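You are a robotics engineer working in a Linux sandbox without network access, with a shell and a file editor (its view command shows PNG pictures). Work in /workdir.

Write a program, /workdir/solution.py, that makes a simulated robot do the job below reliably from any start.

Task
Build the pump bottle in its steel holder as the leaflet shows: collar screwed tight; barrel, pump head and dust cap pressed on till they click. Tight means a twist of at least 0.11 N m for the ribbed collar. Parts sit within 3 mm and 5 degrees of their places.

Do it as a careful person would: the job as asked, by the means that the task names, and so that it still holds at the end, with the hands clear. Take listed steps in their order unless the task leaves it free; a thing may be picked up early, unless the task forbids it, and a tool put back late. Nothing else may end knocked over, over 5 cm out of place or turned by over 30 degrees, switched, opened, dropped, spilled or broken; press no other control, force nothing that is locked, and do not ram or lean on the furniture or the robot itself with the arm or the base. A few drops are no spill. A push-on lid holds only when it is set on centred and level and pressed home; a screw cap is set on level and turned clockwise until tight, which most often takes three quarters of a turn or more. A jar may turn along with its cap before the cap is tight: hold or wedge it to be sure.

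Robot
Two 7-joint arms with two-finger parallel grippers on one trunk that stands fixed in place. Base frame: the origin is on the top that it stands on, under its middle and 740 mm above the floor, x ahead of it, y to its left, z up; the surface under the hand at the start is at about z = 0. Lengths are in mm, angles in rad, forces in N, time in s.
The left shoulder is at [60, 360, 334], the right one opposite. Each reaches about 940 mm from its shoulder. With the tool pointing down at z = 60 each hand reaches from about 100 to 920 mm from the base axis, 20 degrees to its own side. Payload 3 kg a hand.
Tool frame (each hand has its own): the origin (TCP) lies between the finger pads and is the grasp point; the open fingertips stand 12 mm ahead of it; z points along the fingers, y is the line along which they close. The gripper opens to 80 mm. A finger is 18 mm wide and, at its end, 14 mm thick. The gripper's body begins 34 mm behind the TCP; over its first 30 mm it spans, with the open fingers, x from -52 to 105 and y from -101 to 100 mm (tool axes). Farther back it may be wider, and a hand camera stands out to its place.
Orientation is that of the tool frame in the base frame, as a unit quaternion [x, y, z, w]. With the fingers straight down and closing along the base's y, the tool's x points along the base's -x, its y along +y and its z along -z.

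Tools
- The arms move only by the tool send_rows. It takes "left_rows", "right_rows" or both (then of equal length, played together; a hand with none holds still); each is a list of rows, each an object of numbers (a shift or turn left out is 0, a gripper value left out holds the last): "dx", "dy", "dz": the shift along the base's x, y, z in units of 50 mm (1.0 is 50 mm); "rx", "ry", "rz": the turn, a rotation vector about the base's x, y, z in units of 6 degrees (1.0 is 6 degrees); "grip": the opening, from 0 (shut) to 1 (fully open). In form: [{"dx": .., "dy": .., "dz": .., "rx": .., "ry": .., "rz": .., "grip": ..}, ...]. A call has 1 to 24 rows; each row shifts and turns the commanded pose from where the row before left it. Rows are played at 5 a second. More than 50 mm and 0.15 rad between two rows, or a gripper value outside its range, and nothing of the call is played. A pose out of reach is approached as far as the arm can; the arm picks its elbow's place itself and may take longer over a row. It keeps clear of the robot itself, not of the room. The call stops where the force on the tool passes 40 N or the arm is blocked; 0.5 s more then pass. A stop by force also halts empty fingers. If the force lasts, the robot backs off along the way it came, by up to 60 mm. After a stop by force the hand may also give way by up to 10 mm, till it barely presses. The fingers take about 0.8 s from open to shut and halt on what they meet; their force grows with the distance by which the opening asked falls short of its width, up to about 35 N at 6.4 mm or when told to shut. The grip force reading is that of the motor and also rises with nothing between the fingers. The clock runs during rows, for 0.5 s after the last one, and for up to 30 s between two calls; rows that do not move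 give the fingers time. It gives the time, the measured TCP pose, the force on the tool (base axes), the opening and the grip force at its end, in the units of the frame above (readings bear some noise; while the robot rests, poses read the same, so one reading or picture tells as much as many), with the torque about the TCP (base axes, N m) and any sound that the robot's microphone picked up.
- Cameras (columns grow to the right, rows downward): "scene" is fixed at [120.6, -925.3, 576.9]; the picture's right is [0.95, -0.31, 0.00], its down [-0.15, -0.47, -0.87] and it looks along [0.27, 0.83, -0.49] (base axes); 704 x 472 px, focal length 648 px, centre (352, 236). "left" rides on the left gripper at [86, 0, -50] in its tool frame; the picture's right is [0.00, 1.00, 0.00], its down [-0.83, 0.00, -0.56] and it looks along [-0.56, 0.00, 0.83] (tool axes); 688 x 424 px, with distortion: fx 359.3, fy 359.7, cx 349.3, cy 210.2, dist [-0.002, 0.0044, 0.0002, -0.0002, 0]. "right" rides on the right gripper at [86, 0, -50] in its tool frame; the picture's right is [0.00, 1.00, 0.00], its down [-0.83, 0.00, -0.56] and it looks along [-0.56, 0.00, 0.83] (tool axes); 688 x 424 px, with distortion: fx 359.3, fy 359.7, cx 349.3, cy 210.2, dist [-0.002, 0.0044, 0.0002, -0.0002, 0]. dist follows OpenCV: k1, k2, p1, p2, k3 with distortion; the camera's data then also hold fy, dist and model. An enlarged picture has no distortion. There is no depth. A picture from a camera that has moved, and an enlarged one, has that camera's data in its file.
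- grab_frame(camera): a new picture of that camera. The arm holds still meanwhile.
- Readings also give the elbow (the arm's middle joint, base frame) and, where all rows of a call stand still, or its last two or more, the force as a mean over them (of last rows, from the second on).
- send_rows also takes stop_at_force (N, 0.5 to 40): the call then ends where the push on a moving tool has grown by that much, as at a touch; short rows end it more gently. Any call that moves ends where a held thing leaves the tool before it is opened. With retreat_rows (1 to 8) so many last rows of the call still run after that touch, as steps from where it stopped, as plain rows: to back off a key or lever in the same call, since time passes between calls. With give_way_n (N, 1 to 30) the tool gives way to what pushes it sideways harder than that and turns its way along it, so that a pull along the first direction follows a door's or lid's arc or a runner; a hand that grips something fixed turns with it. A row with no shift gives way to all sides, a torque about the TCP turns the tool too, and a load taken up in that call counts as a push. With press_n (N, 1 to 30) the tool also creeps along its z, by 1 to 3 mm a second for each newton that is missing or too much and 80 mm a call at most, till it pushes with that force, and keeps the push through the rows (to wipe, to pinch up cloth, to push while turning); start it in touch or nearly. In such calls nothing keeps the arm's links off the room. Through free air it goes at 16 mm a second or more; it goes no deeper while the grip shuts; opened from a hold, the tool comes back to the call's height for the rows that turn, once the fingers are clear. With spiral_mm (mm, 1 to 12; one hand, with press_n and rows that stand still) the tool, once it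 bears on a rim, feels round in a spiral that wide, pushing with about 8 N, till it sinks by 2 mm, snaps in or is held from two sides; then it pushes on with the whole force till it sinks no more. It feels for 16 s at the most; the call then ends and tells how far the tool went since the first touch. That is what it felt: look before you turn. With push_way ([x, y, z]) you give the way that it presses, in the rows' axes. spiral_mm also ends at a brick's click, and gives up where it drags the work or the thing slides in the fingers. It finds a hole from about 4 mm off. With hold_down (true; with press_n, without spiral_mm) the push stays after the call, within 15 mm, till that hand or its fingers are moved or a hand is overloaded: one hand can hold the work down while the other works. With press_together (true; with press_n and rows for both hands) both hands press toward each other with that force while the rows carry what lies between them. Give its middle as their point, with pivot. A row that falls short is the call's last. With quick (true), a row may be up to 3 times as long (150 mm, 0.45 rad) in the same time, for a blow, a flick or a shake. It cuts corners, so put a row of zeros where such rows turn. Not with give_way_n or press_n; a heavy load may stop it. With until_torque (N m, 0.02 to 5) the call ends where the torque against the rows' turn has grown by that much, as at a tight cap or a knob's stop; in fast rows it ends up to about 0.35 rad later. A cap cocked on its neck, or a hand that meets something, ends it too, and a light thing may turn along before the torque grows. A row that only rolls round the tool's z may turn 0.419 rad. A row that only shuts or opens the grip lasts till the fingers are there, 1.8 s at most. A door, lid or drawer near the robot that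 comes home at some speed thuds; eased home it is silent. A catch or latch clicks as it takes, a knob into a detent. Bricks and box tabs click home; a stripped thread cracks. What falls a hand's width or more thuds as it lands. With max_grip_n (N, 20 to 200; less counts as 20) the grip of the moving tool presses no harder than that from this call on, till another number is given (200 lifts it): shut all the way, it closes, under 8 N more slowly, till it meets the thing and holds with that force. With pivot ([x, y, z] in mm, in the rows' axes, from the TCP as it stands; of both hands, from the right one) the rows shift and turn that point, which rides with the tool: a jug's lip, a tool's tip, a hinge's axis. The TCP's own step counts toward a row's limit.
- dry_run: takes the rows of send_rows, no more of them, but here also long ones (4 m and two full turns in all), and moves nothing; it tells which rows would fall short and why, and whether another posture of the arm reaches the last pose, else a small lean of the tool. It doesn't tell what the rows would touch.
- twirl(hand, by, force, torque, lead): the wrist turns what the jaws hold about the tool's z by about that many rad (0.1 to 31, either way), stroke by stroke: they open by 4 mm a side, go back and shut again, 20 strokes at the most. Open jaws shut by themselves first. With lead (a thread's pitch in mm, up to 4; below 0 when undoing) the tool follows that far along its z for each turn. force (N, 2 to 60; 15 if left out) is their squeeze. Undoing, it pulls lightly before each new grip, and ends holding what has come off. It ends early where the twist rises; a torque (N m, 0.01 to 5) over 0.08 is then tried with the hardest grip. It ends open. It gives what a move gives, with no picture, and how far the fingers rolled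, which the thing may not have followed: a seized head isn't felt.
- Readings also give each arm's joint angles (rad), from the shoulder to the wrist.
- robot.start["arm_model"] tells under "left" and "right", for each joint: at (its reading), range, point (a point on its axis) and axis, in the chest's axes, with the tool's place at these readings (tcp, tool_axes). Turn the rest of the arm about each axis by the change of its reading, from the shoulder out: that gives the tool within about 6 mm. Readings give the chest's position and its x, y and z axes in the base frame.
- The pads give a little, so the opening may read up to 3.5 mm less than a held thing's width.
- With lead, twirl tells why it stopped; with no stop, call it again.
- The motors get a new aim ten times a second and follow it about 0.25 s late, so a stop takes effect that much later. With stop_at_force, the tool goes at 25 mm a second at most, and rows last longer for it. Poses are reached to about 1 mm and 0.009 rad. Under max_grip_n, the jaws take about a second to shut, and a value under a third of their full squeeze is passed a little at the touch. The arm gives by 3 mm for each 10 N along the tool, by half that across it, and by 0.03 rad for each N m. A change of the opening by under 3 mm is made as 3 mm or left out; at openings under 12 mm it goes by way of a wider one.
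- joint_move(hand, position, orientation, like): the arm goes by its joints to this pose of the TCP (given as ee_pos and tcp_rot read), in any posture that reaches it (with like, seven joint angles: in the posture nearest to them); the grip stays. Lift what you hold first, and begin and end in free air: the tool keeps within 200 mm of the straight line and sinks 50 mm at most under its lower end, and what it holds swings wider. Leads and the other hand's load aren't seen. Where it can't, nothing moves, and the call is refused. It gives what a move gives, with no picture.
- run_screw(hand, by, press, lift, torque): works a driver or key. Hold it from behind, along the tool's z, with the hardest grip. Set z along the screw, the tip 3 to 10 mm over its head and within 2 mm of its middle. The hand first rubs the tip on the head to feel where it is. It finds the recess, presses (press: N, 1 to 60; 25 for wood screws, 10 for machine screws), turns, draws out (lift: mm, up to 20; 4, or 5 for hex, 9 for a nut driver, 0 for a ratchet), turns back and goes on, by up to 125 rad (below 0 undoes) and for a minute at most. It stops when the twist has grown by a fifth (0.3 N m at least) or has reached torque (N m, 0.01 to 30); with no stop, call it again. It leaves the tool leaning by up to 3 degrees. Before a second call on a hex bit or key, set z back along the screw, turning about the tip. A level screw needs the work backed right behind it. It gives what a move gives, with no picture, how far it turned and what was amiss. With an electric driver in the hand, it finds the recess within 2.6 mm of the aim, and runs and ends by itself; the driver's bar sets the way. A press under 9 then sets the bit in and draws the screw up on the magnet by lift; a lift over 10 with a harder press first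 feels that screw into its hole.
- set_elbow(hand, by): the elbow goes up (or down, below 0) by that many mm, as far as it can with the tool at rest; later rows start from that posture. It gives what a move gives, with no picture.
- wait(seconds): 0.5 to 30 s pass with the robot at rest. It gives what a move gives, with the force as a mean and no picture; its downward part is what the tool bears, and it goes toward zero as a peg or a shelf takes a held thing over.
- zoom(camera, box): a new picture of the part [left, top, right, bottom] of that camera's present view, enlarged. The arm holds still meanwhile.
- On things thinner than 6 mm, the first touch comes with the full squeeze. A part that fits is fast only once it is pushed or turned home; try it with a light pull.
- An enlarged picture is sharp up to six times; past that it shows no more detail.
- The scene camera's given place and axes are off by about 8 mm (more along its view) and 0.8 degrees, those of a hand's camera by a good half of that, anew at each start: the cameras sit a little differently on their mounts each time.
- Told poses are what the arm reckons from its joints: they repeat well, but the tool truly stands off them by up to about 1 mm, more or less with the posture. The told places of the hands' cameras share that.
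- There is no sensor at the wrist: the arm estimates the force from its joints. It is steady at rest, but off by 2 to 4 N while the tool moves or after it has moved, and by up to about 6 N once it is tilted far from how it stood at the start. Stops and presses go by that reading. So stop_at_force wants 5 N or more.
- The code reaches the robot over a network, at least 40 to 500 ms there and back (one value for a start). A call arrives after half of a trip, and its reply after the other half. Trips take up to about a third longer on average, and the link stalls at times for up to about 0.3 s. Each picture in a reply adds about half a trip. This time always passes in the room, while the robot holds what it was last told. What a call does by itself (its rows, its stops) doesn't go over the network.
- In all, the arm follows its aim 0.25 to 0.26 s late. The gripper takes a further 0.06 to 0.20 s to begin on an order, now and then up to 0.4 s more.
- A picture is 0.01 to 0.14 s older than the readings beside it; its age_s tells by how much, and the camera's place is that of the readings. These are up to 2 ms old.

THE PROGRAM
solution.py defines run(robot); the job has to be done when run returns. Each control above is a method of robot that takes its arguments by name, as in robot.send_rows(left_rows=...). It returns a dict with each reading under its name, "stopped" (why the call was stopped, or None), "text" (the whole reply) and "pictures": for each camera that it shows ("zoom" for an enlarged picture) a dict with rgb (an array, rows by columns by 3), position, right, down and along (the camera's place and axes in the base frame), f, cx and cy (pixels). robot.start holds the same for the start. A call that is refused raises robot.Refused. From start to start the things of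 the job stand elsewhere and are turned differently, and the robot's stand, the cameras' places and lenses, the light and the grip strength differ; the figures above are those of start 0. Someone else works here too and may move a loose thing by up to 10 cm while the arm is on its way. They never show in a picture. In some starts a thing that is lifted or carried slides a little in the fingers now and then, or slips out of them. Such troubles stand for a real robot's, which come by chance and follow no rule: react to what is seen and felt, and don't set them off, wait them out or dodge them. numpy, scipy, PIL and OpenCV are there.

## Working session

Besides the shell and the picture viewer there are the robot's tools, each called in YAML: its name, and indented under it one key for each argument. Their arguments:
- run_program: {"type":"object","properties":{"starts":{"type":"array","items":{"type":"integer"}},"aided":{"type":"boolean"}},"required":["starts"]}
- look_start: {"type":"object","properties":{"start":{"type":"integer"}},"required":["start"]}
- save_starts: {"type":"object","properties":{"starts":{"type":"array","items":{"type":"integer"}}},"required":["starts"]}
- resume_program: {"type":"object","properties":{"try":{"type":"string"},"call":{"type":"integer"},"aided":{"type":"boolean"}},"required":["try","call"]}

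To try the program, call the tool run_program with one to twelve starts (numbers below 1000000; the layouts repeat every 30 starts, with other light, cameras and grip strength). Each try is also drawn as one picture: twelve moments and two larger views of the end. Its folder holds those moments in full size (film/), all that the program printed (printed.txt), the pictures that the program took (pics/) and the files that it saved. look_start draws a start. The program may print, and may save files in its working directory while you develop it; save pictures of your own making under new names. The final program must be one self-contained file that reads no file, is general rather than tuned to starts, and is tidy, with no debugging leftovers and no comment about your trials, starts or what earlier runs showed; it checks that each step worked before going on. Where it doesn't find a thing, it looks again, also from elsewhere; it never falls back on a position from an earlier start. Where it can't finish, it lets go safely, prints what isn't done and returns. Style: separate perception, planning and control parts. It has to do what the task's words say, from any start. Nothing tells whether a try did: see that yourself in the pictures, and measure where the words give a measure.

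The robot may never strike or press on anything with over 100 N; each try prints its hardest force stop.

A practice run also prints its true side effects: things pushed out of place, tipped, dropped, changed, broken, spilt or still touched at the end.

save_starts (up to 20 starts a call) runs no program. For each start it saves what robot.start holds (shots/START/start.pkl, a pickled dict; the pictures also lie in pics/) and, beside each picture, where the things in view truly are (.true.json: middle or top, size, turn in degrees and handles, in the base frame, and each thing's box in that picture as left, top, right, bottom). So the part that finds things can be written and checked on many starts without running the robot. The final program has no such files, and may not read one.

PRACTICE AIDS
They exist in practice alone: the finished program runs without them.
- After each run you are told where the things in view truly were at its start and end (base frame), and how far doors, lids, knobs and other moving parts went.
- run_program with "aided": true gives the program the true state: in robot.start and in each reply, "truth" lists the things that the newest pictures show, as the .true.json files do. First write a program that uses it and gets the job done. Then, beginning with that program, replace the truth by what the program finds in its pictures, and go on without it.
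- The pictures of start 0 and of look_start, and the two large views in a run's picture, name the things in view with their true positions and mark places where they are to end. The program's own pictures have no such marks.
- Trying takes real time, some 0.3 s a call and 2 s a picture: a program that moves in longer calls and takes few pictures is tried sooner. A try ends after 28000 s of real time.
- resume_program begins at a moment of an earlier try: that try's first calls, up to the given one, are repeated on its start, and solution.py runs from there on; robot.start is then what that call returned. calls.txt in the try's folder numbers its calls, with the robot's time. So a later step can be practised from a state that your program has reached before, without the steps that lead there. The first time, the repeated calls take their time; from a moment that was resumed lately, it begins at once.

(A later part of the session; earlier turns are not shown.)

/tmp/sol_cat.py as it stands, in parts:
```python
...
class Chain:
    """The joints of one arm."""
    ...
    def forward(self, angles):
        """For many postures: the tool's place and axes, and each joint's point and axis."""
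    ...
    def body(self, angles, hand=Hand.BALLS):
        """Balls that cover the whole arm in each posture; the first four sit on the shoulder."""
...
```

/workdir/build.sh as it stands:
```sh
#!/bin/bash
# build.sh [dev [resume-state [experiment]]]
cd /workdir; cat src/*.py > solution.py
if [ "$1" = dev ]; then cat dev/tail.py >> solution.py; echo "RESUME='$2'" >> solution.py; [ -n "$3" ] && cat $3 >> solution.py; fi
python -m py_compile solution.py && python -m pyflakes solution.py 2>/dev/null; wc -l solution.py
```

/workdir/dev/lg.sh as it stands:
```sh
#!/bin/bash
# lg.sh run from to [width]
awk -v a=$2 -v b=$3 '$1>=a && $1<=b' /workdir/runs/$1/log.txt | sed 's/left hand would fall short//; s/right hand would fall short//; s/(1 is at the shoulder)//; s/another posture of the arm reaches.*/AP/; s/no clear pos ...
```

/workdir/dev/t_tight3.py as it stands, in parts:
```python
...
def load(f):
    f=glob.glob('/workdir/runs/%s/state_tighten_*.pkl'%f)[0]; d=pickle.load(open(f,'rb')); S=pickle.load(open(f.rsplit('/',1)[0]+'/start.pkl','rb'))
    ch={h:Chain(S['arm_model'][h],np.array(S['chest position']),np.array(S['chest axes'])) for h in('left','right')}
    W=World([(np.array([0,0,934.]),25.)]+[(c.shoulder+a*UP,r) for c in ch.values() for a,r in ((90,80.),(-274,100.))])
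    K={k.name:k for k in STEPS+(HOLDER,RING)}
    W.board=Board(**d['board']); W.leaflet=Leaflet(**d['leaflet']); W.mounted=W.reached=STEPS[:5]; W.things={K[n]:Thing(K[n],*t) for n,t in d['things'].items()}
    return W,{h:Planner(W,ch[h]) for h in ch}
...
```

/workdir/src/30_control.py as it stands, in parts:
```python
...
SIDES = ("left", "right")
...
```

run_program:
  starts: [62,63,89,67,73,28]
  aided: true

```text
start 62: the program ran to its end; ended at 752 s after 438 calls; force stops 0; side effects: none; picture: runs/045_start62/film.png
truly, at the start (base frame, mm): steel bottle holder middle [323.0, -107.0, 18.0], turned 178.0 degrees; bottle foot middle [375.0, 6.0, 24.0], turned -111.0 degrees; piston middle [246.0, 28.0, 14.0], turned -123.0 degrees; pump middle [368.0, -278.0, 32.0], turned 100.0 degrees; frosted barrel middle [488.0, -112.0, 29.0], turned 177.0 degrees; ribbed collar middle [296.0, -315.0, 21.0], turned -101.0 degrees; pump head middle [500.0, -245.0, 22.0], turned 75.0 degrees; dust cap middle [375.0, -210.0, 27.0], turned 13.0 degrees; pump bottle leaflet middle [629.0, -120.0, 133.0], turned -90.0 degrees; pump kit board middle [387.0, -120.0, 12.0], turned -90.0 degrees
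truly, at the end (base frame, mm): steel bottle holder middle [323.0, -107.0, 18.0], turned 178.0 degrees; bottle foot middle [430.0, 99.0, 24.0], turned 16.0 degrees; piston middle [246.0, 28.0, 14.0], turned -123.0 degrees; pump middle [409.0, -220.0, 32.0], turned 176.0 degrees; frosted barrel middle [488.0, -108.0, 29.0], turned 93.0 degrees; ribbed collar middle [296.0, -315.0, 21.0], turned -101.0 degrees; pump head middle [500.0, -245.0, 22.0], turned 75.0 degrees; dust cap middle [351.0, 39.0, 27.0], turned -138.0 degrees; pump kit board middle [387.0, -120.0, 12.0], turned -90.0 degrees; pump bottle leaflet middle [629.0, -120.0, 133.0], turned -90.0 degrees
Setback pump the pump is not where it was looked for
end call 438 clock 751.7 real 904 think 165 rss 351

start 63: the program ran to its end; ended at 635 s after 433 calls; force stops 0; side effects: none; picture: runs/045_start63/film.png
truly, at the start (base frame, mm): steel bottle holder middle [363.0, -269.0, 18.0], turned 92.0 degrees; bottle foot middle [313.0, -96.0, 24.0], turned -112.0 degrees; piston middle [274.0, -272.0, 16.0], turned -63.0 degrees; pump middle [381.0, -85.0, 32.0], turned 98.0 degrees; frosted barrel middle [483.0, -269.0, 29.0], turned 40.0 degrees; ribbed collar middle [302.0, -166.0, 21.0], turned -81.0 degrees; pump head middle [411.0, -373.0, 22.0], turned -38.0 degrees; dust cap middle [326.0, -382.0, 27.0], turned -107.0 degrees; pump bottle leaflet middle [629.0, -220.0, 133.0], turned -90.0 degrees; pump kit board middle [387.0, -220.0, 12.0], turned -90.0 degrees
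truly, at the end (base frame, mm): steel bottle holder middle [363.0, -269.0, 18.0], turned 92.0 degrees; bottle foot middle [311.0, -2.0, 24.0], turned 13.0 degrees; piston middle [274.0, -272.0, 16.0], turned -63.0 degrees; pump middle [391.0, -62.0, 32.0], turned 127.0 degrees; frosted barrel middle [481.0, -266.0, 29.0], turned 128.0 degrees; ribbed collar middle [302.0, -166.0, 21.0], turned -81.0 degrees; pump head middle [411.0, -373.0, 22.0], turned -38.0 degrees; dust cap middle [450.0, -141.0, 27.0], turned -146.0 degrees; pump kit board middle [387.0, -220.0, 12.0], turned -90.0 degrees; pump bottle leaflet middle [629.0, -220.0, 133.0], turned -90.0 degrees
end call 433 clock 634.3 real 855 think 162 rss 350

start 89: the program ran to its end; ended at 761 s after 460 calls; force stops 0; side effects: none; picture: runs/045_start89/film.png
truly, at the start (base frame, mm): steel bottle holder middle [291.0, -207.0, 18.0], turned 103.0 degrees; bottle foot middle [328.0, -111.0, 24.0], turned -91.0 degrees; piston middle [265.0, 26.0, 16.0], turned 109.0 degrees; pump middle [284.0, -375.0, 32.0], turned -143.0 degrees; frosted barrel middle [486.0, -194.0, 29.0], turned -27.0 degrees; ribbed collar middle [355.0, -291.0, 21.0], turned 96.0 degrees; pump head middle [417.0, -97.0, 22.0], turned 126.0 degrees; dust cap middle [481.0, -413.0, 27.0], turned -8.0 degrees; pump bottle leaflet middle [630.0, -153.0, 133.0], turned -90.0 degrees; pump kit board middle [383.0, -209.0, 12.0], turned -91.0 degrees
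truly, at the end (base frame, mm): steel bottle holder middle [291.0, -207.0, 18.0], turned 103.0 degrees; bottle foot middle [309.0, -81.0, 24.0], turned -30.0 degrees; piston middle [265.0, 26.0, 16.0], turned 109.0 degrees; pump middle [350.0, -1.0, 32.0], turned -145.0 degrees; frosted barrel middle [485.0, -198.0, 29.0], turned -107.0 degrees; ribbed collar middle [355.0, -291.0, 21.0], turned 96.0 degrees; pump head middle [417.0, -97.0, 22.0], turned 126.0 degrees; dust cap middle [450.0, 20.0, 27.0], turned 57.0 degrees; pump kit board middle [383.0, -209.0, 12.0], turned -91.0 degrees; pump bottle leaflet middle [630.0, -153.0, 133.0], turned -90.0 degrees
end call 460 clock 760.1 real 927 think 153 rss 358

start 67: the program ran to its end; ended at 613 s after 404 calls; force stops 0; side effects: none; picture: runs/045_start67/film.png
truly, at the start (base frame, mm): steel bottle holder middle [289.0, -202.0, 18.0], turned 112.0 degrees; bottle foot middle [373.0, -100.0, 24.0], turned 7.0 degrees; piston middle [435.0, 114.0, 7.0], turned -125.0 degrees; pump middle [350.0, -363.0, 32.0], turned -169.0 degrees; frosted barrel middle [437.0, -70.0, 54.0], turned -90.0 degrees; ribbed collar middle [311.0, -422.0, 21.0], turned 63.0 degrees; pump head middle [461.0, -266.0, 22.0], turned 81.0 degrees; dust cap middle [289.0, -310.0, 27.0], turned 19.0 degrees; pump bottle leaflet middle [629.0, -220.0, 133.0], turned -90.0 degrees; pump kit board middle [387.0, -220.0, 12.0], turned -90.0 degrees
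truly, at the end (base frame, mm): steel bottle holder middle [289.0, -202.0, 18.0], turned 112.0 degrees; bottle foot middle [373.0, -100.0, 24.0], turned 7.0 degrees; piston middle [371.0, -1.0, 16.0], turned -165.0 degrees; pump middle [350.0, -363.0, 32.0], turned -169.0 degrees; frosted barrel middle [437.0, -70.0, 54.0], turned -90.0 degrees; ribbed collar middle [431.0, -201.0, 21.0], turned 86.0 degrees; pump head middle [291.0, -38.0, 22.0], turned -155.0 degrees; dust cap middle [289.0, -310.0, 27.0], turned 19.0 degrees; pump kit board middle [387.0, -220.0, 12.0], turned -90.0 degrees; pump bottle leaflet middle [629.0, -220.0, 133.0], turned -90.0 degrees
Setback collar the left hand met something: stopped in row 16 (right hand): the arm was blocked (upper arm on the other arm); the commanded pose is now the measured one
end call 399 clock 612.8 real 793 think 157 rss 349

start 73: the program ran to its end; ended at 594 s after 414 calls; force stops 0; side effects: none; picture: runs/045_start73/film.png
truly, at the start (base frame, mm): steel bottle holder middle [282.0, -297.0, 18.0], turned 82.0 degrees; bottle foot middle [374.0, -107.0, 24.0], turned 150.0 degrees; piston middle [420.0, 55.0, 16.0], turned -55.0 degrees; pump middle [427.0, -409.0, 32.0], turned -102.0 degrees; frosted barrel middle [445.0, -109.0, 29.0], turned -100.0 degrees; ribbed collar middle [347.0, -425.0, 21.0], turned -90.0 degrees; pump head middle [416.0, -300.0, 22.0], turned -32.0 degrees; dust cap middle [279.0, -413.0, 27.0], turned -68.0 degrees; pump bottle leaflet middle [633.0, -239.0, 133.0], turned -89.0 degrees; pump kit board middle [387.0, -220.0, 12.0], turned -90.0 degrees
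truly, at the end (base frame, mm): steel bottle holder middle [282.0, -297.0, 18.0], turned 82.0 degrees; bottle foot middle [374.0, -107.0, 24.0], turned 150.0 degrees; piston middle [371.0, 20.0, 16.0], turned -55.0 degrees; pump middle [427.0, -409.0, 32.0], turned -102.0 degrees; frosted barrel middle [441.0, -109.0, 29.0], turned -177.0 degrees; ribbed collar middle [311.0, -40.0, 21.0], turned -153.0 degrees; pump head middle [390.0, -221.0, 22.0], turned -24.0 degrees; dust cap middle [279.0, -413.0, 27.0], turned -68.0 degrees; pump kit board middle [387.0, -220.0, 12.0], turned -90.0 degrees; pump bottle leaflet middle [633.0, -239.0, 133.0], turned -89.0 degrees
end call 414 clock 593.4 real 738 think 129 rss 357

start 28: the program ran to its end; ended at 546 s after 364 calls; force stops 0; side effects: none; picture: runs/045_start28/film.png
truly, at the start (base frame, mm): steel bottle holder middle [327.0, -135.0, 18.0], turned -123.0 degrees; bottle foot middle [316.0, -20.0, 24.0], turned 29.0 degrees; piston middle [439.0, 112.0, 16.0], turned 119.0 degrees; pump middle [375.0, 39.0, 32.0], turned -89.0 degrees; frosted barrel middle [457.0, 5.0, 29.0], turned -100.0 degrees; ribbed collar middle [312.0, -296.0, 21.0], turned 173.0 degrees; pump head middle [493.0, -173.0, 22.0], turned 89.0 degrees; dust cap middle [391.0, -291.0, 27.0], turned -146.0 degrees; pump bottle leaflet middle [629.0, -120.0, 133.0], turned -90.0 degrees; pump kit board middle [387.0, -120.0, 12.0], turned -90.0 degrees
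truly, at the end (base frame, mm): steel bottle holder middle [327.0, -135.0, 18.0], turned -123.0 degrees; bottle foot middle [316.0, -20.0, 24.0], turned 28.0 degrees; piston middle [390.0, 119.0, 16.0], turned 119.0 degrees; pump middle [375.0, 39.0, 32.0], turned -89.0 degrees; frosted barrel middle [453.0, 5.0, 29.0], turned 178.0 degrees; ribbed collar middle [450.0, -200.0, 21.0], turned -113.0 degrees; pump head middle [471.0, 118.0, 22.0], turned 48.0 degrees; dust cap middle [391.0, -291.0, 27.0], turned -146.0 degrees; pump kit board middle [387.0, -120.0, 12.0], turned -90.0 degrees; pump bottle leaflet middle [629.0, -120.0, 133.0], turned -90.0 degrees
end call 364 clock 545.9 real 730 think 142 rss 359
```

```bash
cd /workdir; for s in 62 63 89 67 73 28; do echo "== $s"; grep -v 'yaws\|still\|survey' runs/045_start$s/out.txt | awk '/-- truth/{p=1} p||/^--|!!|Setback/' | cut -c1-125; done
```

```text
== 62
-- dropped foot 90 True 88
-- drop failed the fingers met something beside the pump
-- dropped cap 125 True 182
-- truth [('foot', [406.0, 29.0, 29.0]), ('pump', [431.0, 0.0, 32.0]), ('cap', [352.0, 28.0, 35.0])]
   #12 219 examine foot [416.99  18.39  28.28] d [-0.15 -0.46 -1.19] l89.8 s0.46 x0.98 err [ 0.21 -0.69 -0.66]
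   #14 246 examine foot [430.43  97.13   9.  ] d [-0.64 -7.77 -0.  ] l0.0 s0.51 x1.00 err [ 0.43  0.13 -0.35]
   #16 258 load foot [430.72  96.76  33.71] d [ 0.46 -0.54  0.01] l0.3 s0.48 x0.47 err [ 0.68 -0.17  0.35]
   #17 274 examine foot [429.56  98.92   9.  ] d [-0.44 -1.08 -0.  ] l0.0 s0.51 x1.00 err [-0.44 -0.08 -0.35]
-- fetched foot 267 0.0
   #18 280 examine pump [434.5   -1.26  11.13] d [ 3.21 -1.79  1.73] l5.7 s0.03 x0.00 err [-50.54 -63.24  12.12]
   #19 286 examine pump [419.15  -1.51  51.99] d [-11.74   2.89  -0.86] l142.8 s0.04 x0.00 err [-51.22 -62.46  11.59]
   #20 292 examine pump [ 457.94 -107.67    2.91] d [ 3.96  3.76 -5.74] l14.7 s0.13 x0.85 err [ -31.01 -174.82    3.25]
Setback pump the pump is not where it was looked for
-- truth [('foot', [430.0, 99.0, 24.0]), ('pump', [484.0, 64.0, 22.0]), ('cap', [355.0, 11.0, 29.0])]
   #21 324 examine pump [498.05  81.24  16.01] d [ 0.05 -0.3  -0.5 ] l75.7 s0.46 x1.00 err [-0.35  0.1  -0.28]
   #23 349 examine pump [ 399.28 -218.21    9.  ] d [-10.72   1.79   0.  ] l0.0 s0.42 x0.91 err [ 0.28 -0.21  0.1 ]
   #25 360 load pump [ 399.01 -218.86   33.35] d [ 0.41 -0.48 -0.35] l0.6 s0.36 x0.36 err [-0.21 -0.81 -0.56]
   #26 375 examine pump [ 409.48 -220.67    9.  ] d [-0.52 -0.67  0.  ] l0.0 s0.47 x0.89 err [ 0.48 -0.67  0.1 ]
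-- fetched pump 369 0.0
   #27 381 examine cap [358.62  -6.44  29.35] d [-0.43 -0.1   0.16] l90.0 s0.36 x1.00 err [0.12 0.21 0.35]
   #29 408 examine cap [349.83  39.98   9.  ] d [-0.17 -0.02  0.  ] l0.0 s0.42 x0.95 err [-0.17 -0.02  0.  ]
   #31 423 load cap [349.68  40.17  34.14] d [ 0.08 -0.23 -0.06] l0.1 s0.35 x0.35 err [-0.36 -0.81  0.14]
   #32 438 examine cap [350.63  39.23   9.  ] d [ 0.63 -0.77  0.  ] l0.0 s0.42 x0.95 err [-0.37  0.23  0.  ]
-- fetched cap 432 0.0
end call 438 clock 751.7 real 904 think 165 rss 351
== 63
-- dropped foot 125 True 91
-- dropped cap 125 True 149
-- dropped pump 80 True 199
-- truth [('foot', [357.0, 22.0, 29.0]), ('cap', [414.0, 6.0, 27.0]), ('pump', [404.0, -57.0, 22.0])]
   #12 232 examine foot [367.54  32.32  28.49] d [-0.69 -0.29 -1.37] l89.1 s0.43 x1.00 err [-0.65  0.87 -0.27]
   #14 260 examine foot [310.56   1.     9.  ] d [ 0.56  1.   -0.  ] l0.0 s0.48 x1.00 err [-0.44  1.   -0.35]
   #16 272 load foot [310.51   1.83  33.81] d [ 0.26  0.64 -0.39] l0.7 s0.48 x0.45 err [-0.33  0.75 -0.54]
   #17 288 examine foot [310.58  -0.93   9.  ] d [ 0.58 -0.93 -0.  ] l0.0 s0.44 x1.00 err [-0.42  1.07 -0.35]
-- fetched foot 281 0.0
   #18 294 examine cap [413.52   6.57  45.  ] d [-2.17 -1.68 34.87] l180.0 s0.36 x0.46 err [-0.48  0.57  0.  ]
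   #20 320 examine cap [ 431.8  -140.48   29.09] d [-0.45  2.49  0.09] l90.2 s0.31 x0.98 err [-0.45  0.46  0.03]
   #22 348 examine cap [ 443.93 -135.62    9.  ] d [-0.02  3.24  0.  ] l0.0 s0.38 x1.00 err [-0.07  0.38  0.  ]
   #24 359 load cap [ 443.53 -135.54   33.57] d [ 0.13 -0.47  0.77] l0.3 s0.32 x0.31 err [0.57 0.37 0.57]
   #25 374 examine cap [ 450.56 -140.59    9.  ] d [ 0.56 -0.59  0.  ] l0.0 s0.38 x1.00 err [0.56 0.41 0.  ]
-- fetched cap 368 0.0
   #26 380 examine pump [425.9  -52.88  16.15] d [-0.17 -0.28 -0.27] l75.5 s0.45 x1.00 err [-0.12  0.19 -0.09]
   #28 407 examine pump [390.57 -59.42   9.  ] d [0.57 0.58 0.  ] l0.0 s0.45 x0.98 err [-0.43  0.58  0.1 ]
   #30 418 load pump [389.57 -60.09  33.7 ] d [-0.02 -0.73  0.  ] l0.4 s0.32 x0.32 err [-0.43  0.08 -0.2 ]
   #31 433 examine pump [390.64 -60.65   9.  ] d [ 0.64 -0.65  0.  ] l0.0 s0.42 x0.98 err [-0.36  1.35  0.1 ]
-- fetched pump 427 0.0
end call 433 clock 634.3 real 855 think 162 rss 350
== 89
-- dropped cap 90 True 155
-- drop failed the fingers met something beside the pump
-- dropped foot 90 True 253
-- truth [('cap', [357.0, 16.0, 29.0]), ('pump', [366.0, -17.0, 32.0]), ('foot', [329.0, -93.0, 23.0])]
   #15 286 examine cap [359.82  33.91  28.97] d [ 4.37 34.42  1.74] l89.9 s0.35 x1.00 err [ 0.74  0.03 -0.01]
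   #17 315 examine cap [446.71  27.03   9.  ] d [-2.12  2.2   0.  ] l0.0 s0.41 x1.00 err [0.71 0.03 0.  ]
   #19 326 load cap [446.48  27.53  34.12] d [0.41 0.04 0.12] l0.1 s0.30 x0.30 err [ 0.46 -0.46  0.12]
   #20 341 examine cap [450.06  19.67   9.  ] d [ 0.06 -0.33  0.  ] l0.0 s0.41 x1.00 err [ 0.06 -0.33  0.  ]
-- fetched cap 335 0.0
   #21 347 examine pump [366.21 -17.72   9.  ] d [ 0.22 -0.09  0.23] l0.0 s0.39 x1.00 err [0.21 0.28 0.1 ]
   #23 358 load pump [366.59 -18.04  33.67] d [ 0.24 -0.36 -0.32] l0.1 s0.42 x0.42 err [ 0.65 -0.03 -0.23]
   #24 373 examine pump [349.93  -0.61   9.  ] d [-0.07 -0.61  0.  ] l0.0 s0.39 x1.00 err [-0.07  0.39  0.1 ]
-- fetched pump 367 0.0
   #25 379 examine foot [335.21 -93.99  36.53] d [ 0.85 -1.56  0.26] l158.1 s0.42 x1.00 err [-0.24 -0.14 -0.07]
   #27 405 examine foot [325.66 -87.44  29.65] d [4.17 1.65 0.65] l91.9 s0.40 x0.92 err [ 0.24 -0.28  0.16]
   #29 432 examine foot [310.55 -80.48   9.  ] d [-0.25  0.16 -0.  ] l0.0 s0.50 x1.00 err [ 0.55 -0.48 -0.35]
   #31 444 load foot [309.93 -80.41  33.91] d [-0.19 -0.53 -0.09] l0.7 s0.51 x0.48 err [ 0.01 -0.25 -0.45]
   #32 460 examine foot [309.25 -80.46   9.  ] d [-0.75 -0.46 -0.  ] l0.0 s0.50 x1.00 err [ 0.25  0.54 -0.35]
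-- fetched foot 453 0.0
end call 460 clock 760.1 real 927 think 153 rss 358
== 67
-- no grasp piston
-- drop failed the collar has moved
-- dropped head 90 True 153
-- truth [('piston', [371.0, 0.0, 16.0]), ('collar', [408.0, -414.0, 21.0]), ('head', [292.0, -54.0, 20.0])]
   #9 187 examine piston [370.33   0.65   9.  ] d [ 0.09 -0.55 -0.38] l0.0 s0.50 x1.00 err [-0.67  0.65  0.5 ]
   #11 199 load piston [370.84  -0.54  33.24] d [ 0.07 -1.39 -0.96] l0.8 s0.49 x0.44 err [-0.24 -0.48 -0.26]
   #12 215 examine piston [369.85  -0.23   9.  ] d [-0.15 -0.23  0.  ] l0.0 s0.45 x1.00 err [-1.15  0.77  0.5 ]
-- fetched piston 208 0.0
   !! 220 ['the left forearm leant on something, up to 18 N:']
Setback collar the left hand met something: stopped in row 16 (right hand): the arm was blocked (upper arm on the other arm);
-- truth [('piston', [371.0, -1.0, 16.0]), ('collar', [408.0, -414.0, 21.0]), ('head', [292.0, -54.0, 20.0])]
   #13 253 examine collar [ 407.52 -413.05    9.  ] d [-0.24 -0.15  0.45] l0.0 s0.41 x0.97 err [-0.48  0.95 -0.05]
   #14 278 examine collar [ 407.17 -412.32    9.  ] d [-0.36  0.73  0.  ] l0.0 s0.35 x0.92 err [-0.83  1.68 -0.05]
   #16 310 examine collar [ 430.55 -199.64    9.  ] d [0.55 0.36 0.  ] l0.0 s0.48 x0.42 err [-0.45  0.36 -0.05]
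   #18 322 load collar [ 429.91 -199.17   33.73] d [-0.57  0.18  0.23] l0.4 s0.52 x0.52 err [-1.15 -0.11 -0.32]
   #19 338 examine collar [ 431.   -200.24    9.  ] d [ 1.   -0.24  0.  ] l0.0 s0.47 x0.43 err [ 0.    0.76 -0.05]
-- fetched collar 331 0.0
   #20 344 examine head [288.3  -65.74  20.88] d [-0.34 -0.33 -1.09] l89.8 s0.50 x0.99 err [0.93 0.41 0.91]
   #22 371 examine head [289.66 -40.     9.  ] d [0.25 0.68 0.  ] l0.0 s0.55 x0.97 err [-0.34 -1.    0.  ]
   #24 383 load head [289.78 -40.06  33.9 ] d [-0.46  0.22 -0.1 ] l0.1 s0.61 x0.61 err [-0.25 -1.08 -0.1 ]
   #25 399 examine head [290.63 -39.64   9.  ] d [0.63 0.36 0.  ] l0.0 s0.55 x0.97 err [-0.37 -1.64  0.  ]
-- fetched head 392 0.0
end call 399 clock 612.8 real 793 think 157 rss 349
== 73
-- drop failed the head has moved
-- no grasp piston
-- dropped collar 90 True 200
-- truth [('head', [454.0, -214.0, 22.0]), ('piston', [371.0, 0.0, 16.0]), ('collar', [310.0, -66.0, 29.0])]
   #12 233 examine head [ 454.08 -212.84    9.  ] d [-1.29  1.   -1.47] l0.0 s0.53 x0.96 err [0.08 1.16 0.  ]
   #14 251 examine head [ 454.87 -212.      9.  ] d [0.79 0.84 0.  ] l0.0 s0.50 x0.94 err [-0.13  1.    0.  ]
   #16 262 load head [ 454.07 -211.8    34.27] d [-0.55  0.1   0.37] l0.1 s0.53 x0.53 err [-0.91  1.19  0.27]
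   #17 278 examine head [ 389.51 -220.45    9.  ] d [-0.49 -0.45  0.  ] l0.0 s0.52 x0.95 err [-0.49  0.55  0.  ]
-- fetched head 271 0.0
   #18 284 examine piston [370.39  -0.48   9.  ] d [-1.4   0.07  0.72] l0.0 s0.36 x1.00 err [-0.61 -0.48  0.5 ]
   #20 296 load piston [368.41   0.01  32.85] d [-1.81 -0.13 -1.15] l0.8 s0.48 x0.44 err [-2.49 -0.97 -0.65]
   #21 312 examine piston [370.46  19.55   9.  ] d [ 0.46 -0.45  0.  ] l0.0 s0.47 x1.00 err [-0.54 -0.45  0.5 ]
-- fetched piston 305 0.0
   #22 318 examine collar [309.44 -78.42  29.09] d [-0.8   0.19  0.46] l90.1 s0.41 x0.99 err [-0.55 -0.47  0.07]
   #23 331 examine collar [309.46 -77.39  29.12] d [0.02 1.03 0.04] l89.9 s0.41 x0.98 err [-0.51  0.56  0.15]
   #25 386 examine collar [444.     6.64   9.  ] d [-4.95  5.36  0.  ] l0.0 s0.43 x0.61 err [-0.   -0.36 -0.05]
   #27 398 load collar [443.83   6.94  34.11] d [ 0.44 -0.3   0.31] l0.1 s0.47 x0.47 err [-0.19 -0.07  0.06]
   #28 414 examine collar [310.71 -40.81   9.  ] d [ 0.71 -0.81  0.  ] l0.0 s0.36 x0.78 err [-0.29 -0.81 -0.05]
-- fetched collar 407 0.0
end call 414 clock 593.4 real 738 think 129 rss 357
== 28
-- dropped collar 90 True 91
-- no grasp piston
-- dropped head 125 True 180
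-- truth [('collar', [480.0, -107.0, 29.0]), ('piston', [410.0, 120.0, 16.0]), ('head', [473.0, 81.0, 20.0])]
   #11 213 examine collar [ 491.41 -102.68   29.08] d [-0.17  0.2  -0.2 ] l90.3 s0.39 x0.54 err [0.14 0.33 0.01]
   #13 240 examine collar [ 449.15 -179.76    9.  ] d [-0.02 -1.2   0.  ] l0.0 s0.45 x0.43 err [ 0.15  0.24 -0.05]
   #15 252 load collar [ 448.38 -179.8    34.11] d [-0.46 -0.51  0.01] l0.3 s0.50 x0.49 err [0.44 0.2  0.06]
   #16 268 examine collar [ 450.25 -199.6     9.  ] d [0.25 0.4  0.  ] l0.0 s0.46 x0.69 err [ 0.25  0.4  -0.05]
-- fetched collar 261 0.0
   #17 274 examine piston [410.51 119.82   9.  ] d [-0.17 -0.09  0.66] l0.0 s0.47 x1.00 err [ 0.51 -0.18  0.5 ]
   #19 286 load piston [409.24 118.23  32.77] d [-0.62 -1.75 -1.43] l1.0 s0.52 x0.45 err [-0.7  -1.65 -1.73]
   #20 302 examine piston [390.82 118.7    9.  ] d [ 0.82 -1.3   0.  ] l0.0 s0.48 x1.00 err [ 0.82 -0.3   0.5 ]
-- fetched piston 295 0.0
   #21 308 examine head [478.89  68.73  21.33] d [ 0.33  0.66 -0.98] l90.6 s0.51 x0.97 err [1.86 0.09 1.18]
   #23 335 examine head [471.22 119.08   9.  ] d [ 1.22 -0.92  0.  ] l0.0 s0.50 x0.98 err [-0.78  1.08  0.  ]
   #25 348 load head [471.63 118.14  34.52] d [0.44 0.02 0.62] l0.9 s0.61 x0.60 err [-0.57  1.2   0.52]
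   #26 364 examine head [470.17 118.89   9.  ] d [ 0.17 -1.11  0.  ] l0.0 s0.49 x0.98 err [-0.83  0.89  0.  ]
-- fetched head 357 0.0
end call 364 clock 545.9 real 730 think 142 rss 359
```

```bash
cd /workdir && dev/lg.sh 045_start67 213 226 260; grep -l 'leant\|other arm' runs/0[34]*/log.txt; grep -h 'leant\|other arm' runs/0[34]*/log.txt | cut -c1-330 | head; python - <<'E'
import pickle
s=pickle.load(open('/workdir/runs/045_start67/start.pkl','rb'))
print(s['arm_model']['right']['point'],s['arm_model']['right']['at'],s['arm_model']['right']['range'],s['chest position'])
E
grep -m3 'joint_move right' runs/045_start67/log.txt | cut -c1-200;  awk '$1<220' runs/045_start67/log.txt | grep 'joint_move right' | tail -2 | cut -c1-200
```

```text
213   dry_run left 8 [349.3 34.9 151.9] -59.3 -0.2 -0.1 [0.7, -1.1, -1.3] 44.0
214   sr left 13 [335.1 -21. 153.9] 30.6 0.3 0.1 [0.3, 0.1, 1.4] 44.0 q0.7,0.1,0.2,2.5,-0.0,0.6,1.5
215   zoom left 0 [335.1 -21. 153.9] 30.6 0.3 0.1 [0.3, 0.1, 1.4] 44.0
216   dry_run left 9 [335.1 -21. 153.9] 30.6 0.3 0.1 [0.3, 0.1, 1.4] 44.0
217   sr left 13 [ 369.4 -349.2 141.8] -59.9 -14.9 0.2 [-0.3, -0.8, 0.5] 44.0 q0.8,0.9,0.4,1.4,-0.5,0.7,0.4
218   zoom left 0 [ 369.4 -349.2 141.8] -59.9 -14.9 0.2 [-0.3, -0.8, 0.5] 44.0
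219   dry_run left 13 [ 369.4 -349.2 141.8] -59.9 -14.9 0.2 [-0.3, -0.8, 0.5] 44.0
220   sr left 21 [ 361.6 -378.4 149.7] -154.1 16.4 0.2 [1.1, -1.4, -0.5] 44.0 q1.0,1.3,0.9,0.6,-1.1,1.5,-1.2 stopped in row 16 (right hand): the arm was blocked (upper a ['the left forearm leant on something, up to 18 N:']
221   sr left 1 [ 361.7 -378.4 149.8] -154.0 16.4 0.2 [0.8, -1.0, -0.8] 56.0 q1.0,1.3,0.9,0.6,-1.1,1.5,-1.2
222   sr left 6 [ 361.7 -378.4 151.8] -154.0 16.4 0.2 [0.9, -0.9, -0.8] 56.0 q1.0,1.3,0.9,0.6,-1.1,1.5,-1.2 ['left hand out of reach, approached as far as the arm can:row 1 (row 1: X other arm; short by 16.0 mm and 0.0 rad)']
223   sr left 1 [ 361.6 -378.4 151.6] -154.0 16.4 0.2 [0.9, -0.7, -0.9] 80.0 q1.0,1.3,0.9,0.6,-1.1,1.5,-1.2
224   dry_run left 6 [ 361.6 -378.4 151.6] -154.0 16.4 0.2 [0.9, -0.7, -0.9] 80.0
225   sr left 6 [ 361.4 -298.6 320.3] -154.5 0.1 -0.1 [-0.7, 0.7, -0.6] 80.0 q0.5,0.9,1.1,1.2,-0.8,1.5,-1.2
226   joint_move left 0 [ 342. -252.7 319.8] -103.6 8.8 -8.4 [-0.2, -0.7, -0.6] 80.0 q0.6,0.7,0.8,1.2,-0.4,1.6,-0.5
runs/031_start12/log.txt
runs/031_start16/log.txt
runs/031_start18/log.txt
runs/031_start2/log.txt
runs/031_start82/log.txt
runs/031_start9/log.txt
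runs/032_start12/log.txt
runs/032_start13/log.txt
runs/032_start14/log.txt
runs/032_start16/log.txt
runs/032_start25/log.txt
runs/032_start27/log.txt
runs/032_start7/log.txt
runs/032_start9/log.txt
runs/034_start16/log.txt
runs/037_start1/log.txt
runs/037_start14/log.txt
runs/037_start16/log.txt
runs/037_start27/log.txt
runs/038_start10/log.txt
runs/038_start11/log.txt
runs/038_start15/log.txt
runs/038_start6/log.txt
runs/043_start11/log.txt
runs/043_start23/log.txt
runs/043_start29/log.txt
runs/043_start46/log.txt
runs/044_start67/log.txt
runs/044_start73/log.txt
runs/045_start67/log.txt
runs/045_start73/log.txt
236 329.8 2/1 dry_run left 3  [ 277.1 -263.7  177.9] -116.9 -0.1 -0.3 [0.6, -0.7, 0.8] 0.0  ['left hand would fall short:row 2, 3 (row 2: the arm would meet the other arm; short by 42.0 mm and 0.14 rad; no clear posture reaches the last pose from here; it does wit']
237 329.8 0/0 dry_run left 3  [ 277.1 -263.7  177.9] -116.9 -0.1 -0.3 [0.6, -0.7, 0.8] 0.0  ['left hand would fall short:row 2, 3 (row 2: the arm would meet the other arm; short by 30.0 mm and 0.105 rad; no clear posture reaches the last pose from here; it does wi']
238 329.8 0/0 dry_run left 3  [ 277.1 -263.7  177.9] -116.9 -0.1 -0.3 [0.6, -0.7, 0.8] 0.0  ['left hand would fall short:row 2, 3 (row 2: the arm would meet the other arm; short by 11.0 mm and 0.0 rad; no clear posture reaches the last pose from here; it does with']
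239 329.8 0/0 dry_run left 3  [ 277.1 -263.7  177.9] -116.9 -0.1 -0.3 [0.6, -0.7, 0.8] 0.0  ['left hand would fall short:row 2, 3 (row 2: the arm would meet the other arm; short by 32.0 mm and 0.0 rad; no clear posture reaches the last pose from here; it does with']
245 334.7 0/0 dry_run left 6  [ 279.6 -361.7  153.3] -117.1 -14.6 -0.1 [0.4, 0.2, 0.1] 0.0  ['left hand would fall short:row 3, 4, 5, 6 (row 3: the arm would meet the other arm; short by 16.0 mm and 0.244 rad; no clear posture reaches the last pose from here; it d']
247 334.7 0/0 dry_run left 6  [ 279.6 -361.7  153.3] -117.1 -14.6 -0.1 [0.4, 0.2, 0.1] 0.0  ['left hand would fall short:row 3, 4, 5, 6 (row 3: the arm would meet the other arm; short by 3.0 mm and 0.14 rad; another posture of the arm reaches the last pose)']
248 334.7 0/1 dry_run left 6  [ 279.6 -361.7  153.3] -117.1 -14.6 -0.1 [0.4, 0.2, 0.1] 0.0  ['left hand would fall short:row 2, 3, 4, 5, 6 (row 2: the arm would meet the other arm; short by 6.0 mm and 0.297 rad; another posture of the arm reaches the last pose)']
249 334.7 0/1 dry_run left 7  [ 279.6 -361.7  153.3] -117.1 -14.6 -0.1 [0.4, 0.2, 0.1] 0.0  ['left hand would fall short:row 4, 5, 6, 7 (row 4: the arm would meet the other arm; short by 1.0 mm and 0.052 rad; another posture of the arm reaches the last pose)']
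251 334.7 0/0 dry_run left 7  [ 279.6 -361.7  153.3] -117.1 -14.6 -0.1 [0.4, 0.2, 0.1] 0.0  ['left hand would fall short:row 6, 7 (row 6: the arm would meet the other arm; short by 8.0 mm and 0.401 rad; another posture of the arm reaches the last pose)']
252 334.7 0/1 dry_run left 7  [ 279.6 -361.7  153.3] -117.1 -14.6 -0.1 [0.4, 0.2, 0.1] 0.0  ['left hand would fall short:row 2, 3, 4, 5, 6, 7 (row 2: the arm would meet the other arm; short by 4.0 mm and 0.227 rad; another posture of the arm reaches the last pose)']
[[60.0, -360.0, 0.0], [60.0, -360.0, 0.0], [-39.5, -354.1, 299.9], [38.8, -357.1, 325.9], [383.1, -372.3, 137.6], [383.1, -372.3, 137.6], [471.1, -376.3, 30.7]] [-0.05952, -0.32079, 0.0199, 2.60316, 0.0089, 0.8587, -0.0466] [[-2.86234, 2.86234], [-1.72788, 1.72788], [-2.86234, 2.86234], [0.10472, 3.03687], [-2.86234, 2.86234], [-0.57596, 3.12414], [-3.64774, 2.07694]] [0.2, 0.3, 334.0]
3 4.4 0/2 joint_move right 0  [ 380.3 -658.2  354.5] -41.7 0.0 0.1 [-0.3, 0.3, -0.5] 80.0 q-0.7,-0.4,-0.0,2.4,-0.0,1.1,-0.0  
4 6.3 0/1 joint_move right 0  [ 108.1 -816.9  387.2] -83.7 0.1 0.2 [-0.8, 0.6, -1.0] 80.0 q-1.4,-0.3,-0.0,2.3,-0.0,1.2,0.0  
5 9.2 0/2 joint_move right 0  [-214.  -753.4  419.9] -124.7 0.1 -0.1 [-0.9, 0.7, -1.2] 80.0 q-2.2,-0.3,0.0,2.1,0.0,1.3,-0.0  
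4 6.3 0/1 joint_move right 0  [ 108.1 -816.9  387.2] -83.7 0.1 0.2 [-0.8, 0.6, -1.0] 80.0 q-1.4,-0.3,-0.0,2.3,-0.0,1.2,0.0  
5 9.2 0/2 joint_move right 0  [-214.  -753.4  419.9] -124.7 0.1 -0.1 [-0.9, 0.7, -1.2] 80.0 q-2.2,-0.3,0.0,2.1,0.0,1.3,-0.0  
```

```bash
cd /workdir && grep 'leant\|was blocked' runs/0[34]*/log.txt | cut -c1-300; echo; for d in runs/03[78]_* runs/04[345]_*; do awk -v d=$(basename $d) '$4=="send_rows"{ for(i=1;i<=NF;i++) if($i ~ /^q-?[0-9]/){split(substr($i,2),q,","); if(q[4]<0.95) n++; if(m==""||q[4]<m)m=q[4]} } END{printf "%s n=%d min=%s; ", d,n,m}' $d/log.txt; done; echo; grep 'row 16' runs/045_start67/calls.txt | cut -c1-400; sed -n '219,222p' runs/045_start67/calls.txt | cut -c1-300
```

```text
runs/031_start12/log.txt:401 522.8 0/3 send_rows left 21  [ 275.5 -377.1  159.5] -41.7 7.7 -0.1 [1.6, -1.0, 0.3] 79.9 stopped in row 12 (left hand): the arm was blocked (arm near 
runs/032_start16/log.txt:359 466.7 0/1 joint_move right 0  [ 385.9 -284.3  360.9] 116.9 -30.8 62.3 [-0.5, -0.3, -0.7] 64.1 stopped (right hand): the arm was blocked; the commanded pos ['the right wrist leant on something, up to 113 N:']
runs/032_start16/log.txt:360 467.7 0/1 send_rows left 1  [429.7 359.7 419.8] 10.0 0.1 0.0 [0.0, -0.8, -0.9] 66.1  ['the right wrist leant on something, up to 14 N:']
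runs/032_start16/log.txt:361 468.6 0/0 send_rows right 1  [ 386.4 -284.5  360.8] 117.2 -31.1 61.8 [-1.4, -0.7, -0.7] 76.0  ['the right wrist leant on something, up to 14 N:']
runs/032_start16/log.txt:362 469.5 0/1 joint_move right 0  [ 386.3 -284.6  360.9] 116.3 -30.4 62.2 [-0.6, -0.7, 0.5] 76.0 stopped (right hand): the arm was blocked (hand on something ['the right wrist leant on something, up to 32 N:', 'hardest press of base, trunk or arm so far:31 N']
runs/032_start16/log.txt:363 470.5 0/1 send_rows left 1  [429.7 359.7 419.8] 10.0 0.1 0.0 [-0.6, -1.2, -1.0] 78.0  ['the right wrist leant on something, up to 11 N:', 'hardest press of base, trunk or arm so far:31 N']
runs/032_start16/log.txt:365 472.8 0/1 joint_move right 0  [ 387.5 -286.7  358.9] 112.1 -26.8 62.5 [-1.9, -0.1, 0.7] 80.0 stopped (right hand): the arm was blocked (hand on something ['the right wrist leant on something, up to 28 N:', 'hardest press of base, trunk or arm so far:31 N']
runs/032_start16/log.txt:367 474.6 0/1 joint_move right 0  [ 388.5 -288.1  356.7] 107.5 -22.3 62.8 [-1.4, -0.1, 0.1] 80.0 stopped (right hand): the arm was blocked (hand on something ['the right wrist leant on something, up to 36 N:', 'hardest press of base, trunk or arm so far:34 N']
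runs/032_start16/log.txt:369 476.3 0/1 joint_move right 0  [ 389.  -288.8  355.5] 105.1 -20.2 62.9 [-1.2, -0.5, 0.6] 80.0 stopped (right hand): the arm was blocked (hand on something ['the right wrist leant on something, up to 31 N:', 'hardest press of base, trunk or arm so far:34 N']
runs/032_start16/log.txt:370 477.1 0/0 send_rows left 1  [429.7 359.8 419.8] 10.0 0.1 0.0 [-2.5, -1.2, -0.7] 78.0  ['the right wrist leant on something, up to 6 N:', 'hardest press of base, trunk or arm so far:34 N']
runs/032_start16/log.txt:371 478.1 0/1 joint_move right 0  [ 389.7 -290.4  354.2] 101.5 -17.0 63.0 [-1.4, 0.2, 0.9] 80.0 stopped (right hand): the arm was blocked (hand on something ['the right wrist leant on something, up to 38 N:', 'hardest press of base, trunk or arm so far:35 N']
runs/032_start16/log.txt:373 479.8 0/1 joint_move right 0  [ 390.3 -291.3  353. ] 99.0 -14.8 63.0 [-1.3, -1.9, -1.5] 80.0 stopped (right hand): the arm was blocked; the commanded pos ['the right wrist leant on something, up to 28 N:', 'hardest press of base, trunk or arm so far:35 N']
runs/032_start16/log.txt:374 480.6 0/0 send_rows left 1  [429.7 359.8 419.8] 10.0 0.1 0.0 [0.0, -0.4, -1.0] 78.0  ['the right wrist leant on something, up to 8 N:', 'hardest press of base, trunk or arm so far:35 N']
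runs/032_start16/log.txt:375 481.5 0/1 joint_move right 0  [ 391.  -292.8  352. ] 97.5 -13.6 62.8 [-1.3, -2.0, -0.2] 80.0 stopped (right hand): the arm was blocked; the commanded pos ['the right wrist leant on something, up to 35 N:', 'hardest press of base, trunk or arm so far:35 N']
runs/032_start25/log.txt:712 1037.2 0/2 send_rows left 12  [ 263.1 -268.5  326. ] -52.6 1.4 0.2 [0.2, 1.5, 1.6] 79.9 stopped in row 12 (left hand): the arm was blocked (arm near 
runs/034_start16/log.txt:404 552.3 0/5 joint_move left 0  [425.1 223.2 539.3] -44.6 -11.1 -3.7 [0.2, -0.2, -1.3] 54.2 q0.6,-0.6,-0.2,2.2,-0.0,1.4,-0.4 stopped (left hand): the arm was blocked (hand on something  ['the left wrist leant on something, up to 41 N:']
runs/034_start16/log.txt:405 554.1 0/5 joint_move left 0  [430.1 360.7 420.3] 0.3 0.0 -0.2 [2.4, -0.9, -1.2] 54.2 q-0.0,-0.6,-0.0,2.4,0.0,1.3,0.0  ['the left wrist leant on something, up to 15 N:']
runs/034_start16/log.txt:420 588.5 0/6 joint_move left 0  [449.2 183.7 544.1] -54.0 -15.2 4.1 [-0.1, 0.8, -2.3] 54.2 q0.5,-0.6,-0.1,2.1,0.0,1.3,-0.5 stopped (left hand): the arm was blocked (hand on something  ['the left wrist leant on something, up to 41 N:', 'hardest press of base, trunk or arm so
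runs/034_start16/log.txt:421 590.2 0/5 joint_move left 0  [430.3 360.1 419.5] 0.5 0.0 -0.1 [0.5, 0.5, -1.7] 54.2 q-0.0,-0.6,0.0,2.4,0.0,1.3,0.0  ['the left wrist leant on something, up to 6 N:', 'hardest press of base, trunk or arm so far:33 N']
runs/045_start67/log.txt:220 343.8 0/3 send_rows left 21  [ 361.6 -378.4  149.7] -154.1 16.4 0.2 [1.1, -1.4, -0.5] 44.0 q1.0,1.3,0.9,0.6,-1.1,1.5,-1.2 stopped in row 16 (right hand): the arm was blocked (upper a ['the left forearm leant on something, up to 18 N:']

037_start1 n=0 min=1.0; 037_start14 n=0 min=1.3; 037_start16 n=0 min=1.4; 037_start17 n=1 min=0.9; 037_start20 n=1 min=0.9; 037_start27 n=2 min=0.9; 037_start3 n=9 min=0.8; 037_start9 n=1 min=0.8; 038_start10 n=0 min=1.5; 038_start11 n=7 min=0.9; 038_start15 n=11 min=0.9; 038_start19 n=0 min=1.0; 038_start21 n=0 min=1.1; 038_start4 n=8 min=0.9; 038_start6 n=0 min=1.3; 038_start8 n=0 min=1.2; 043_start10 n=0 min=1.6; 043_start11 n=8 min=0.9; 043_start23 n=2 min=0.9; 043_start24 n=3 min=0.9; 043_start26 n=0 min=1.5; 043_start28 n=0 min=1.3; 043_start29 n=1 min=0.9; 043_start46 n=0 min=1.4; 044_start60 n=12 min=0.9; 044_start62 n=0 min=1.2; 044_start63 n=11 min=0.8; 044_start67 n=5 min=0.9; 044_start73 n=2 min=0.8; 044_start89 n=3 min=0.9; 045_start28 n=0 min=1.4; 045_start62 n=0 min=1.4; 045_start63 n=10 min=0.9; 045_start67 n=7 min=0.6; 045_start73 n=2 min=0.9; 045_start89 n=1 min=0.9; 
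219 338.4 s dry_run
220 343.8 s send_rows
221 344.8 s send_rows
222 345.6 s send_rows
```

```bash
cd /workdir/dev && cat > t_67.py <<'E'
from P import *
s=pickle.load(open('../runs/045_start67/start.pkl','rb'))
C={h:Chain(s['arm_model'][h],np.array(s['chest position']),np.array(s['chest axes'])) for h in SIDES}
ql=np.array([[1.0,1.3,0.9,0.6,-1.1,1.5,-1.2]]); qr=np.array([[-2.2,-0.3,0.0,2.1,0.0,1.3,-0.0]])
print(C['left'].forward(ql)[2][0].round(), C['left'].forward(ql)[0]); print(C['right'].forward(qr)[2][0].round())
a=C['left'].body(ql)[0]; b=C['right'].body(qr)[0]
D=np.linalg.norm(a[:,None,:3]-b[None,:,:3],axis=-1)-a[:,None,3]-b[None,:,3]
i,j=np.unravel_index(D.argmin(),D.shape); print(D.min(),i,a[i],j,b[j]); print(D.min(1).round())
print(b[:6])
E
python t_67.py; cd ..; ls runs/045_start67/film | tr '\n' ' '; grep -c . runs/045_start67/calls.txt; grep '^220 ' runs/045_start67/log.txt; awk '$1<220 && $5=="right"' runs/045_start67/log.txt | tail -3 | cut -c1-200; ls runs/045_start67/pics | tr '\n' ' ' | cut -c1-100
```

```text
[[  60.  360.  334.]
 [  60.  360.  334.]
 [ 225.  104.  419.]
 [ 178.   58.  369.]
 [ 282. -321.  377.]
 [ 282. -321.  377.]
 [ 315. -401.  269.]] [[ 337.69 -394.2   171.99]]
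[[  60. -360.  334.]
 [  60. -360.  334.]
 [ 115. -284.  636.]
 [  69. -348.  660.]
 [-162. -665.  653.]
 [-162. -665.  653.]
 [-216. -740.  550.]]
53.39335818630536 16 [ 288.4  -362.73  296.51   58.  ] 1 [ 121.   -403.79  334.     65.  ]
[505. 597. 430. 351. 269. 307. 225. 178. 141.  91.  62. 152. 163. 185.  63.  54.  53.  87.  92. 102. 139. 192. 160. 180.]
[[  -0.31 -315.56  334.     65.  ]
 [ 121.   -403.79  334.     65.  ]
 [  63.76 -354.97  464.51   70.  ]
 [  66.33 -351.44  562.39   70.  ]
 [  24.41 -315.56  660.28   65.  ]
 [ 113.37 -380.26  660.28   65.  ]]
00_0s.png 01_26s.png 02_69s.png 03_95s.png 04_120s.png 05_151s.png 06_198s.png 07_248s.png 08_325s.png 09_411s.png 10_511s.png 11_613s.png 399
220 343.8 0/3 send_rows left 21  [ 361.6 -378.4  149.7] -154.1 16.4 0.2 [1.1, -1.4, -0.5] 44.0 q1.0,1.3,0.9,0.6,-1.1,1.5,-1.2 stopped in row 16 (right hand): the arm was blocked (upper a ['the left forearm leant on something, up to 18 N:']
3 4.4 0/2 joint_move right 0  [ 380.3 -658.2  354.5] -41.7 0.0 0.1 [-0.3, 0.3, -0.5] 80.0 q-0.7,-0.4,-0.0,2.4,-0.0,1.1,-0.0  
4 6.3 0/1 joint_move right 0  [ 108.1 -816.9  387.2] -83.7 0.1 0.2 [-0.8, 0.6, -1.0] 80.0 q-1.4,-0.3,-0.0,2.3,-0.0,1.2,0.0  
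5 9.2 0/2 joint_move right 0  [-214.  -753.4  419.9] -124.7 0.1 -0.1 [-0.9, 0.7, -1.2] 80.0 q-2.2,-0.3,0.0,2.1,0.0,1.3,-0.0  
000_left.json 000_left.png 000_right.json 000_right.png 000_scene.json 000_scene.png 011_left.json 0
```

```bash
cd /workdir && cp solution.py /tmp/sol_dev.py && cat > solution.py <<'E'
def run(robot):
    s=robot.start
    print(s['left_joint angles'],s['right_joint angles'],s['left_elbow'],s['left_ee_pos'],s['right_ee_pos']); print(s['text'][:900])
    robot.grab_frame(camera='scene')
E
```

```text
(no output)
```

resume_program:
  try: "045_start67"
  call: 220
  aided: true

```text
start 67: the program ran to its end; ended at 345 s after 1 calls; force stops 0; side effects: none; picture: runs/046_start67/film.png
truly, at the start (base frame, mm): steel bottle holder middle [289.0, -202.0, 18.0], turned 112.0 degrees; bottle foot middle [373.0, -100.0, 24.0], turned 7.0 degrees; piston middle [435.0, 114.0, 7.0], turned -125.0 degrees; pump middle [350.0, -363.0, 32.0], turned -169.0 degrees; frosted barrel middle [437.0, -70.0, 54.0], turned -90.0 degrees; ribbed collar middle [311.0, -422.0, 21.0], turned 63.0 degrees; pump head middle [461.0, -266.0, 22.0], turned 81.0 degrees; dust cap middle [289.0, -310.0, 27.0], turned 19.0 degrees; pump bottle leaflet middle [629.0, -220.0, 133.0], turned -90.0 degrees; pump kit board middle [387.0, -220.0, 12.0], turned -90.0 degrees
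truly, at the end (base frame, mm): steel bottle holder middle [289.0, -202.0, 18.0], turned 112.0 degrees; bottle foot middle [373.0, -100.0, 24.0], turned 7.0 degrees; piston middle [370.0, -1.0, 16.0], turned -164.0 degrees; pump middle [350.0, -363.0, 32.0], turned -169.0 degrees; ribbed collar middle [408.0, -414.0, 21.0], turned 67.0 degrees; dust cap middle [289.0, -310.0, 27.0], turned 19.0 degrees; pump kit board middle [387.0, -220.0, 12.0], turned -90.0 degrees; pump bottle leaflet middle [629.0, -220.0, 133.0], turned -90.0 degrees
[0.918, 0.923, 0.433, 1.314, -1.138, 0.74, -1.714] [-2.189, -0.255, 0.009, 2.122, 0.002, 1.276, -0.003] [213.0, 102.9, 464.9] [369.6, -389.4, 155.1] [-213.9, -753.2, 419.8]
clock: 345.2
left_ee_pos: [369.6, -389.4, 155.1]
left_tcp_rot: [0.928, -0.229, 0.285, 0.077]
left_force: [2.5, -1.7, 0.9]
left_torque: [-0.04, 0.33, -0.14]
left_opening: 44.0
left_grip_force: 0.1
left_joint angles: [0.918, 0.923, 0.433, 1.314, -1.138, 0.74, -1.714]
left_elbow: [213.0, 102.9, 464.9]
right_ee_pos: [-213.9, -753.2, 419.8]
right_tcp_rot: [0.886, 0.464, 0.001, 0.0]
right_force: [-0.4, -0.5, -1.1]
right_torque: [0.08, -0.01, 0.03]
right_opening: 80.0
right_grip_force: 0.1
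right_joint angles: [-2.189, -0.255, 0.009, 2.122, 0.002, 1.276, -0.003]
right_elbow: [60.1, -361.1, 661.1]
left joints allow a turn about the tool's z of: [1.92, -4.538]
chest position: [0.2, 0.3, 334.0]
chest axes: [[1.0, 0.0, 0.0], [0.0, 1.0, 0.0], [0.0, 0.0, 1.0]]
```

```bash
cd /workdir && ./build.sh; d=$(ls -d runs/046*); ls $d $d/pics | tail -20
```

```text
2145 solution.py
runs/046_start67:
calls.txt
film
film.png
pics
printed.txt
solution.py

runs/046_start67/pics:
256_scene.json
256_scene.png
```

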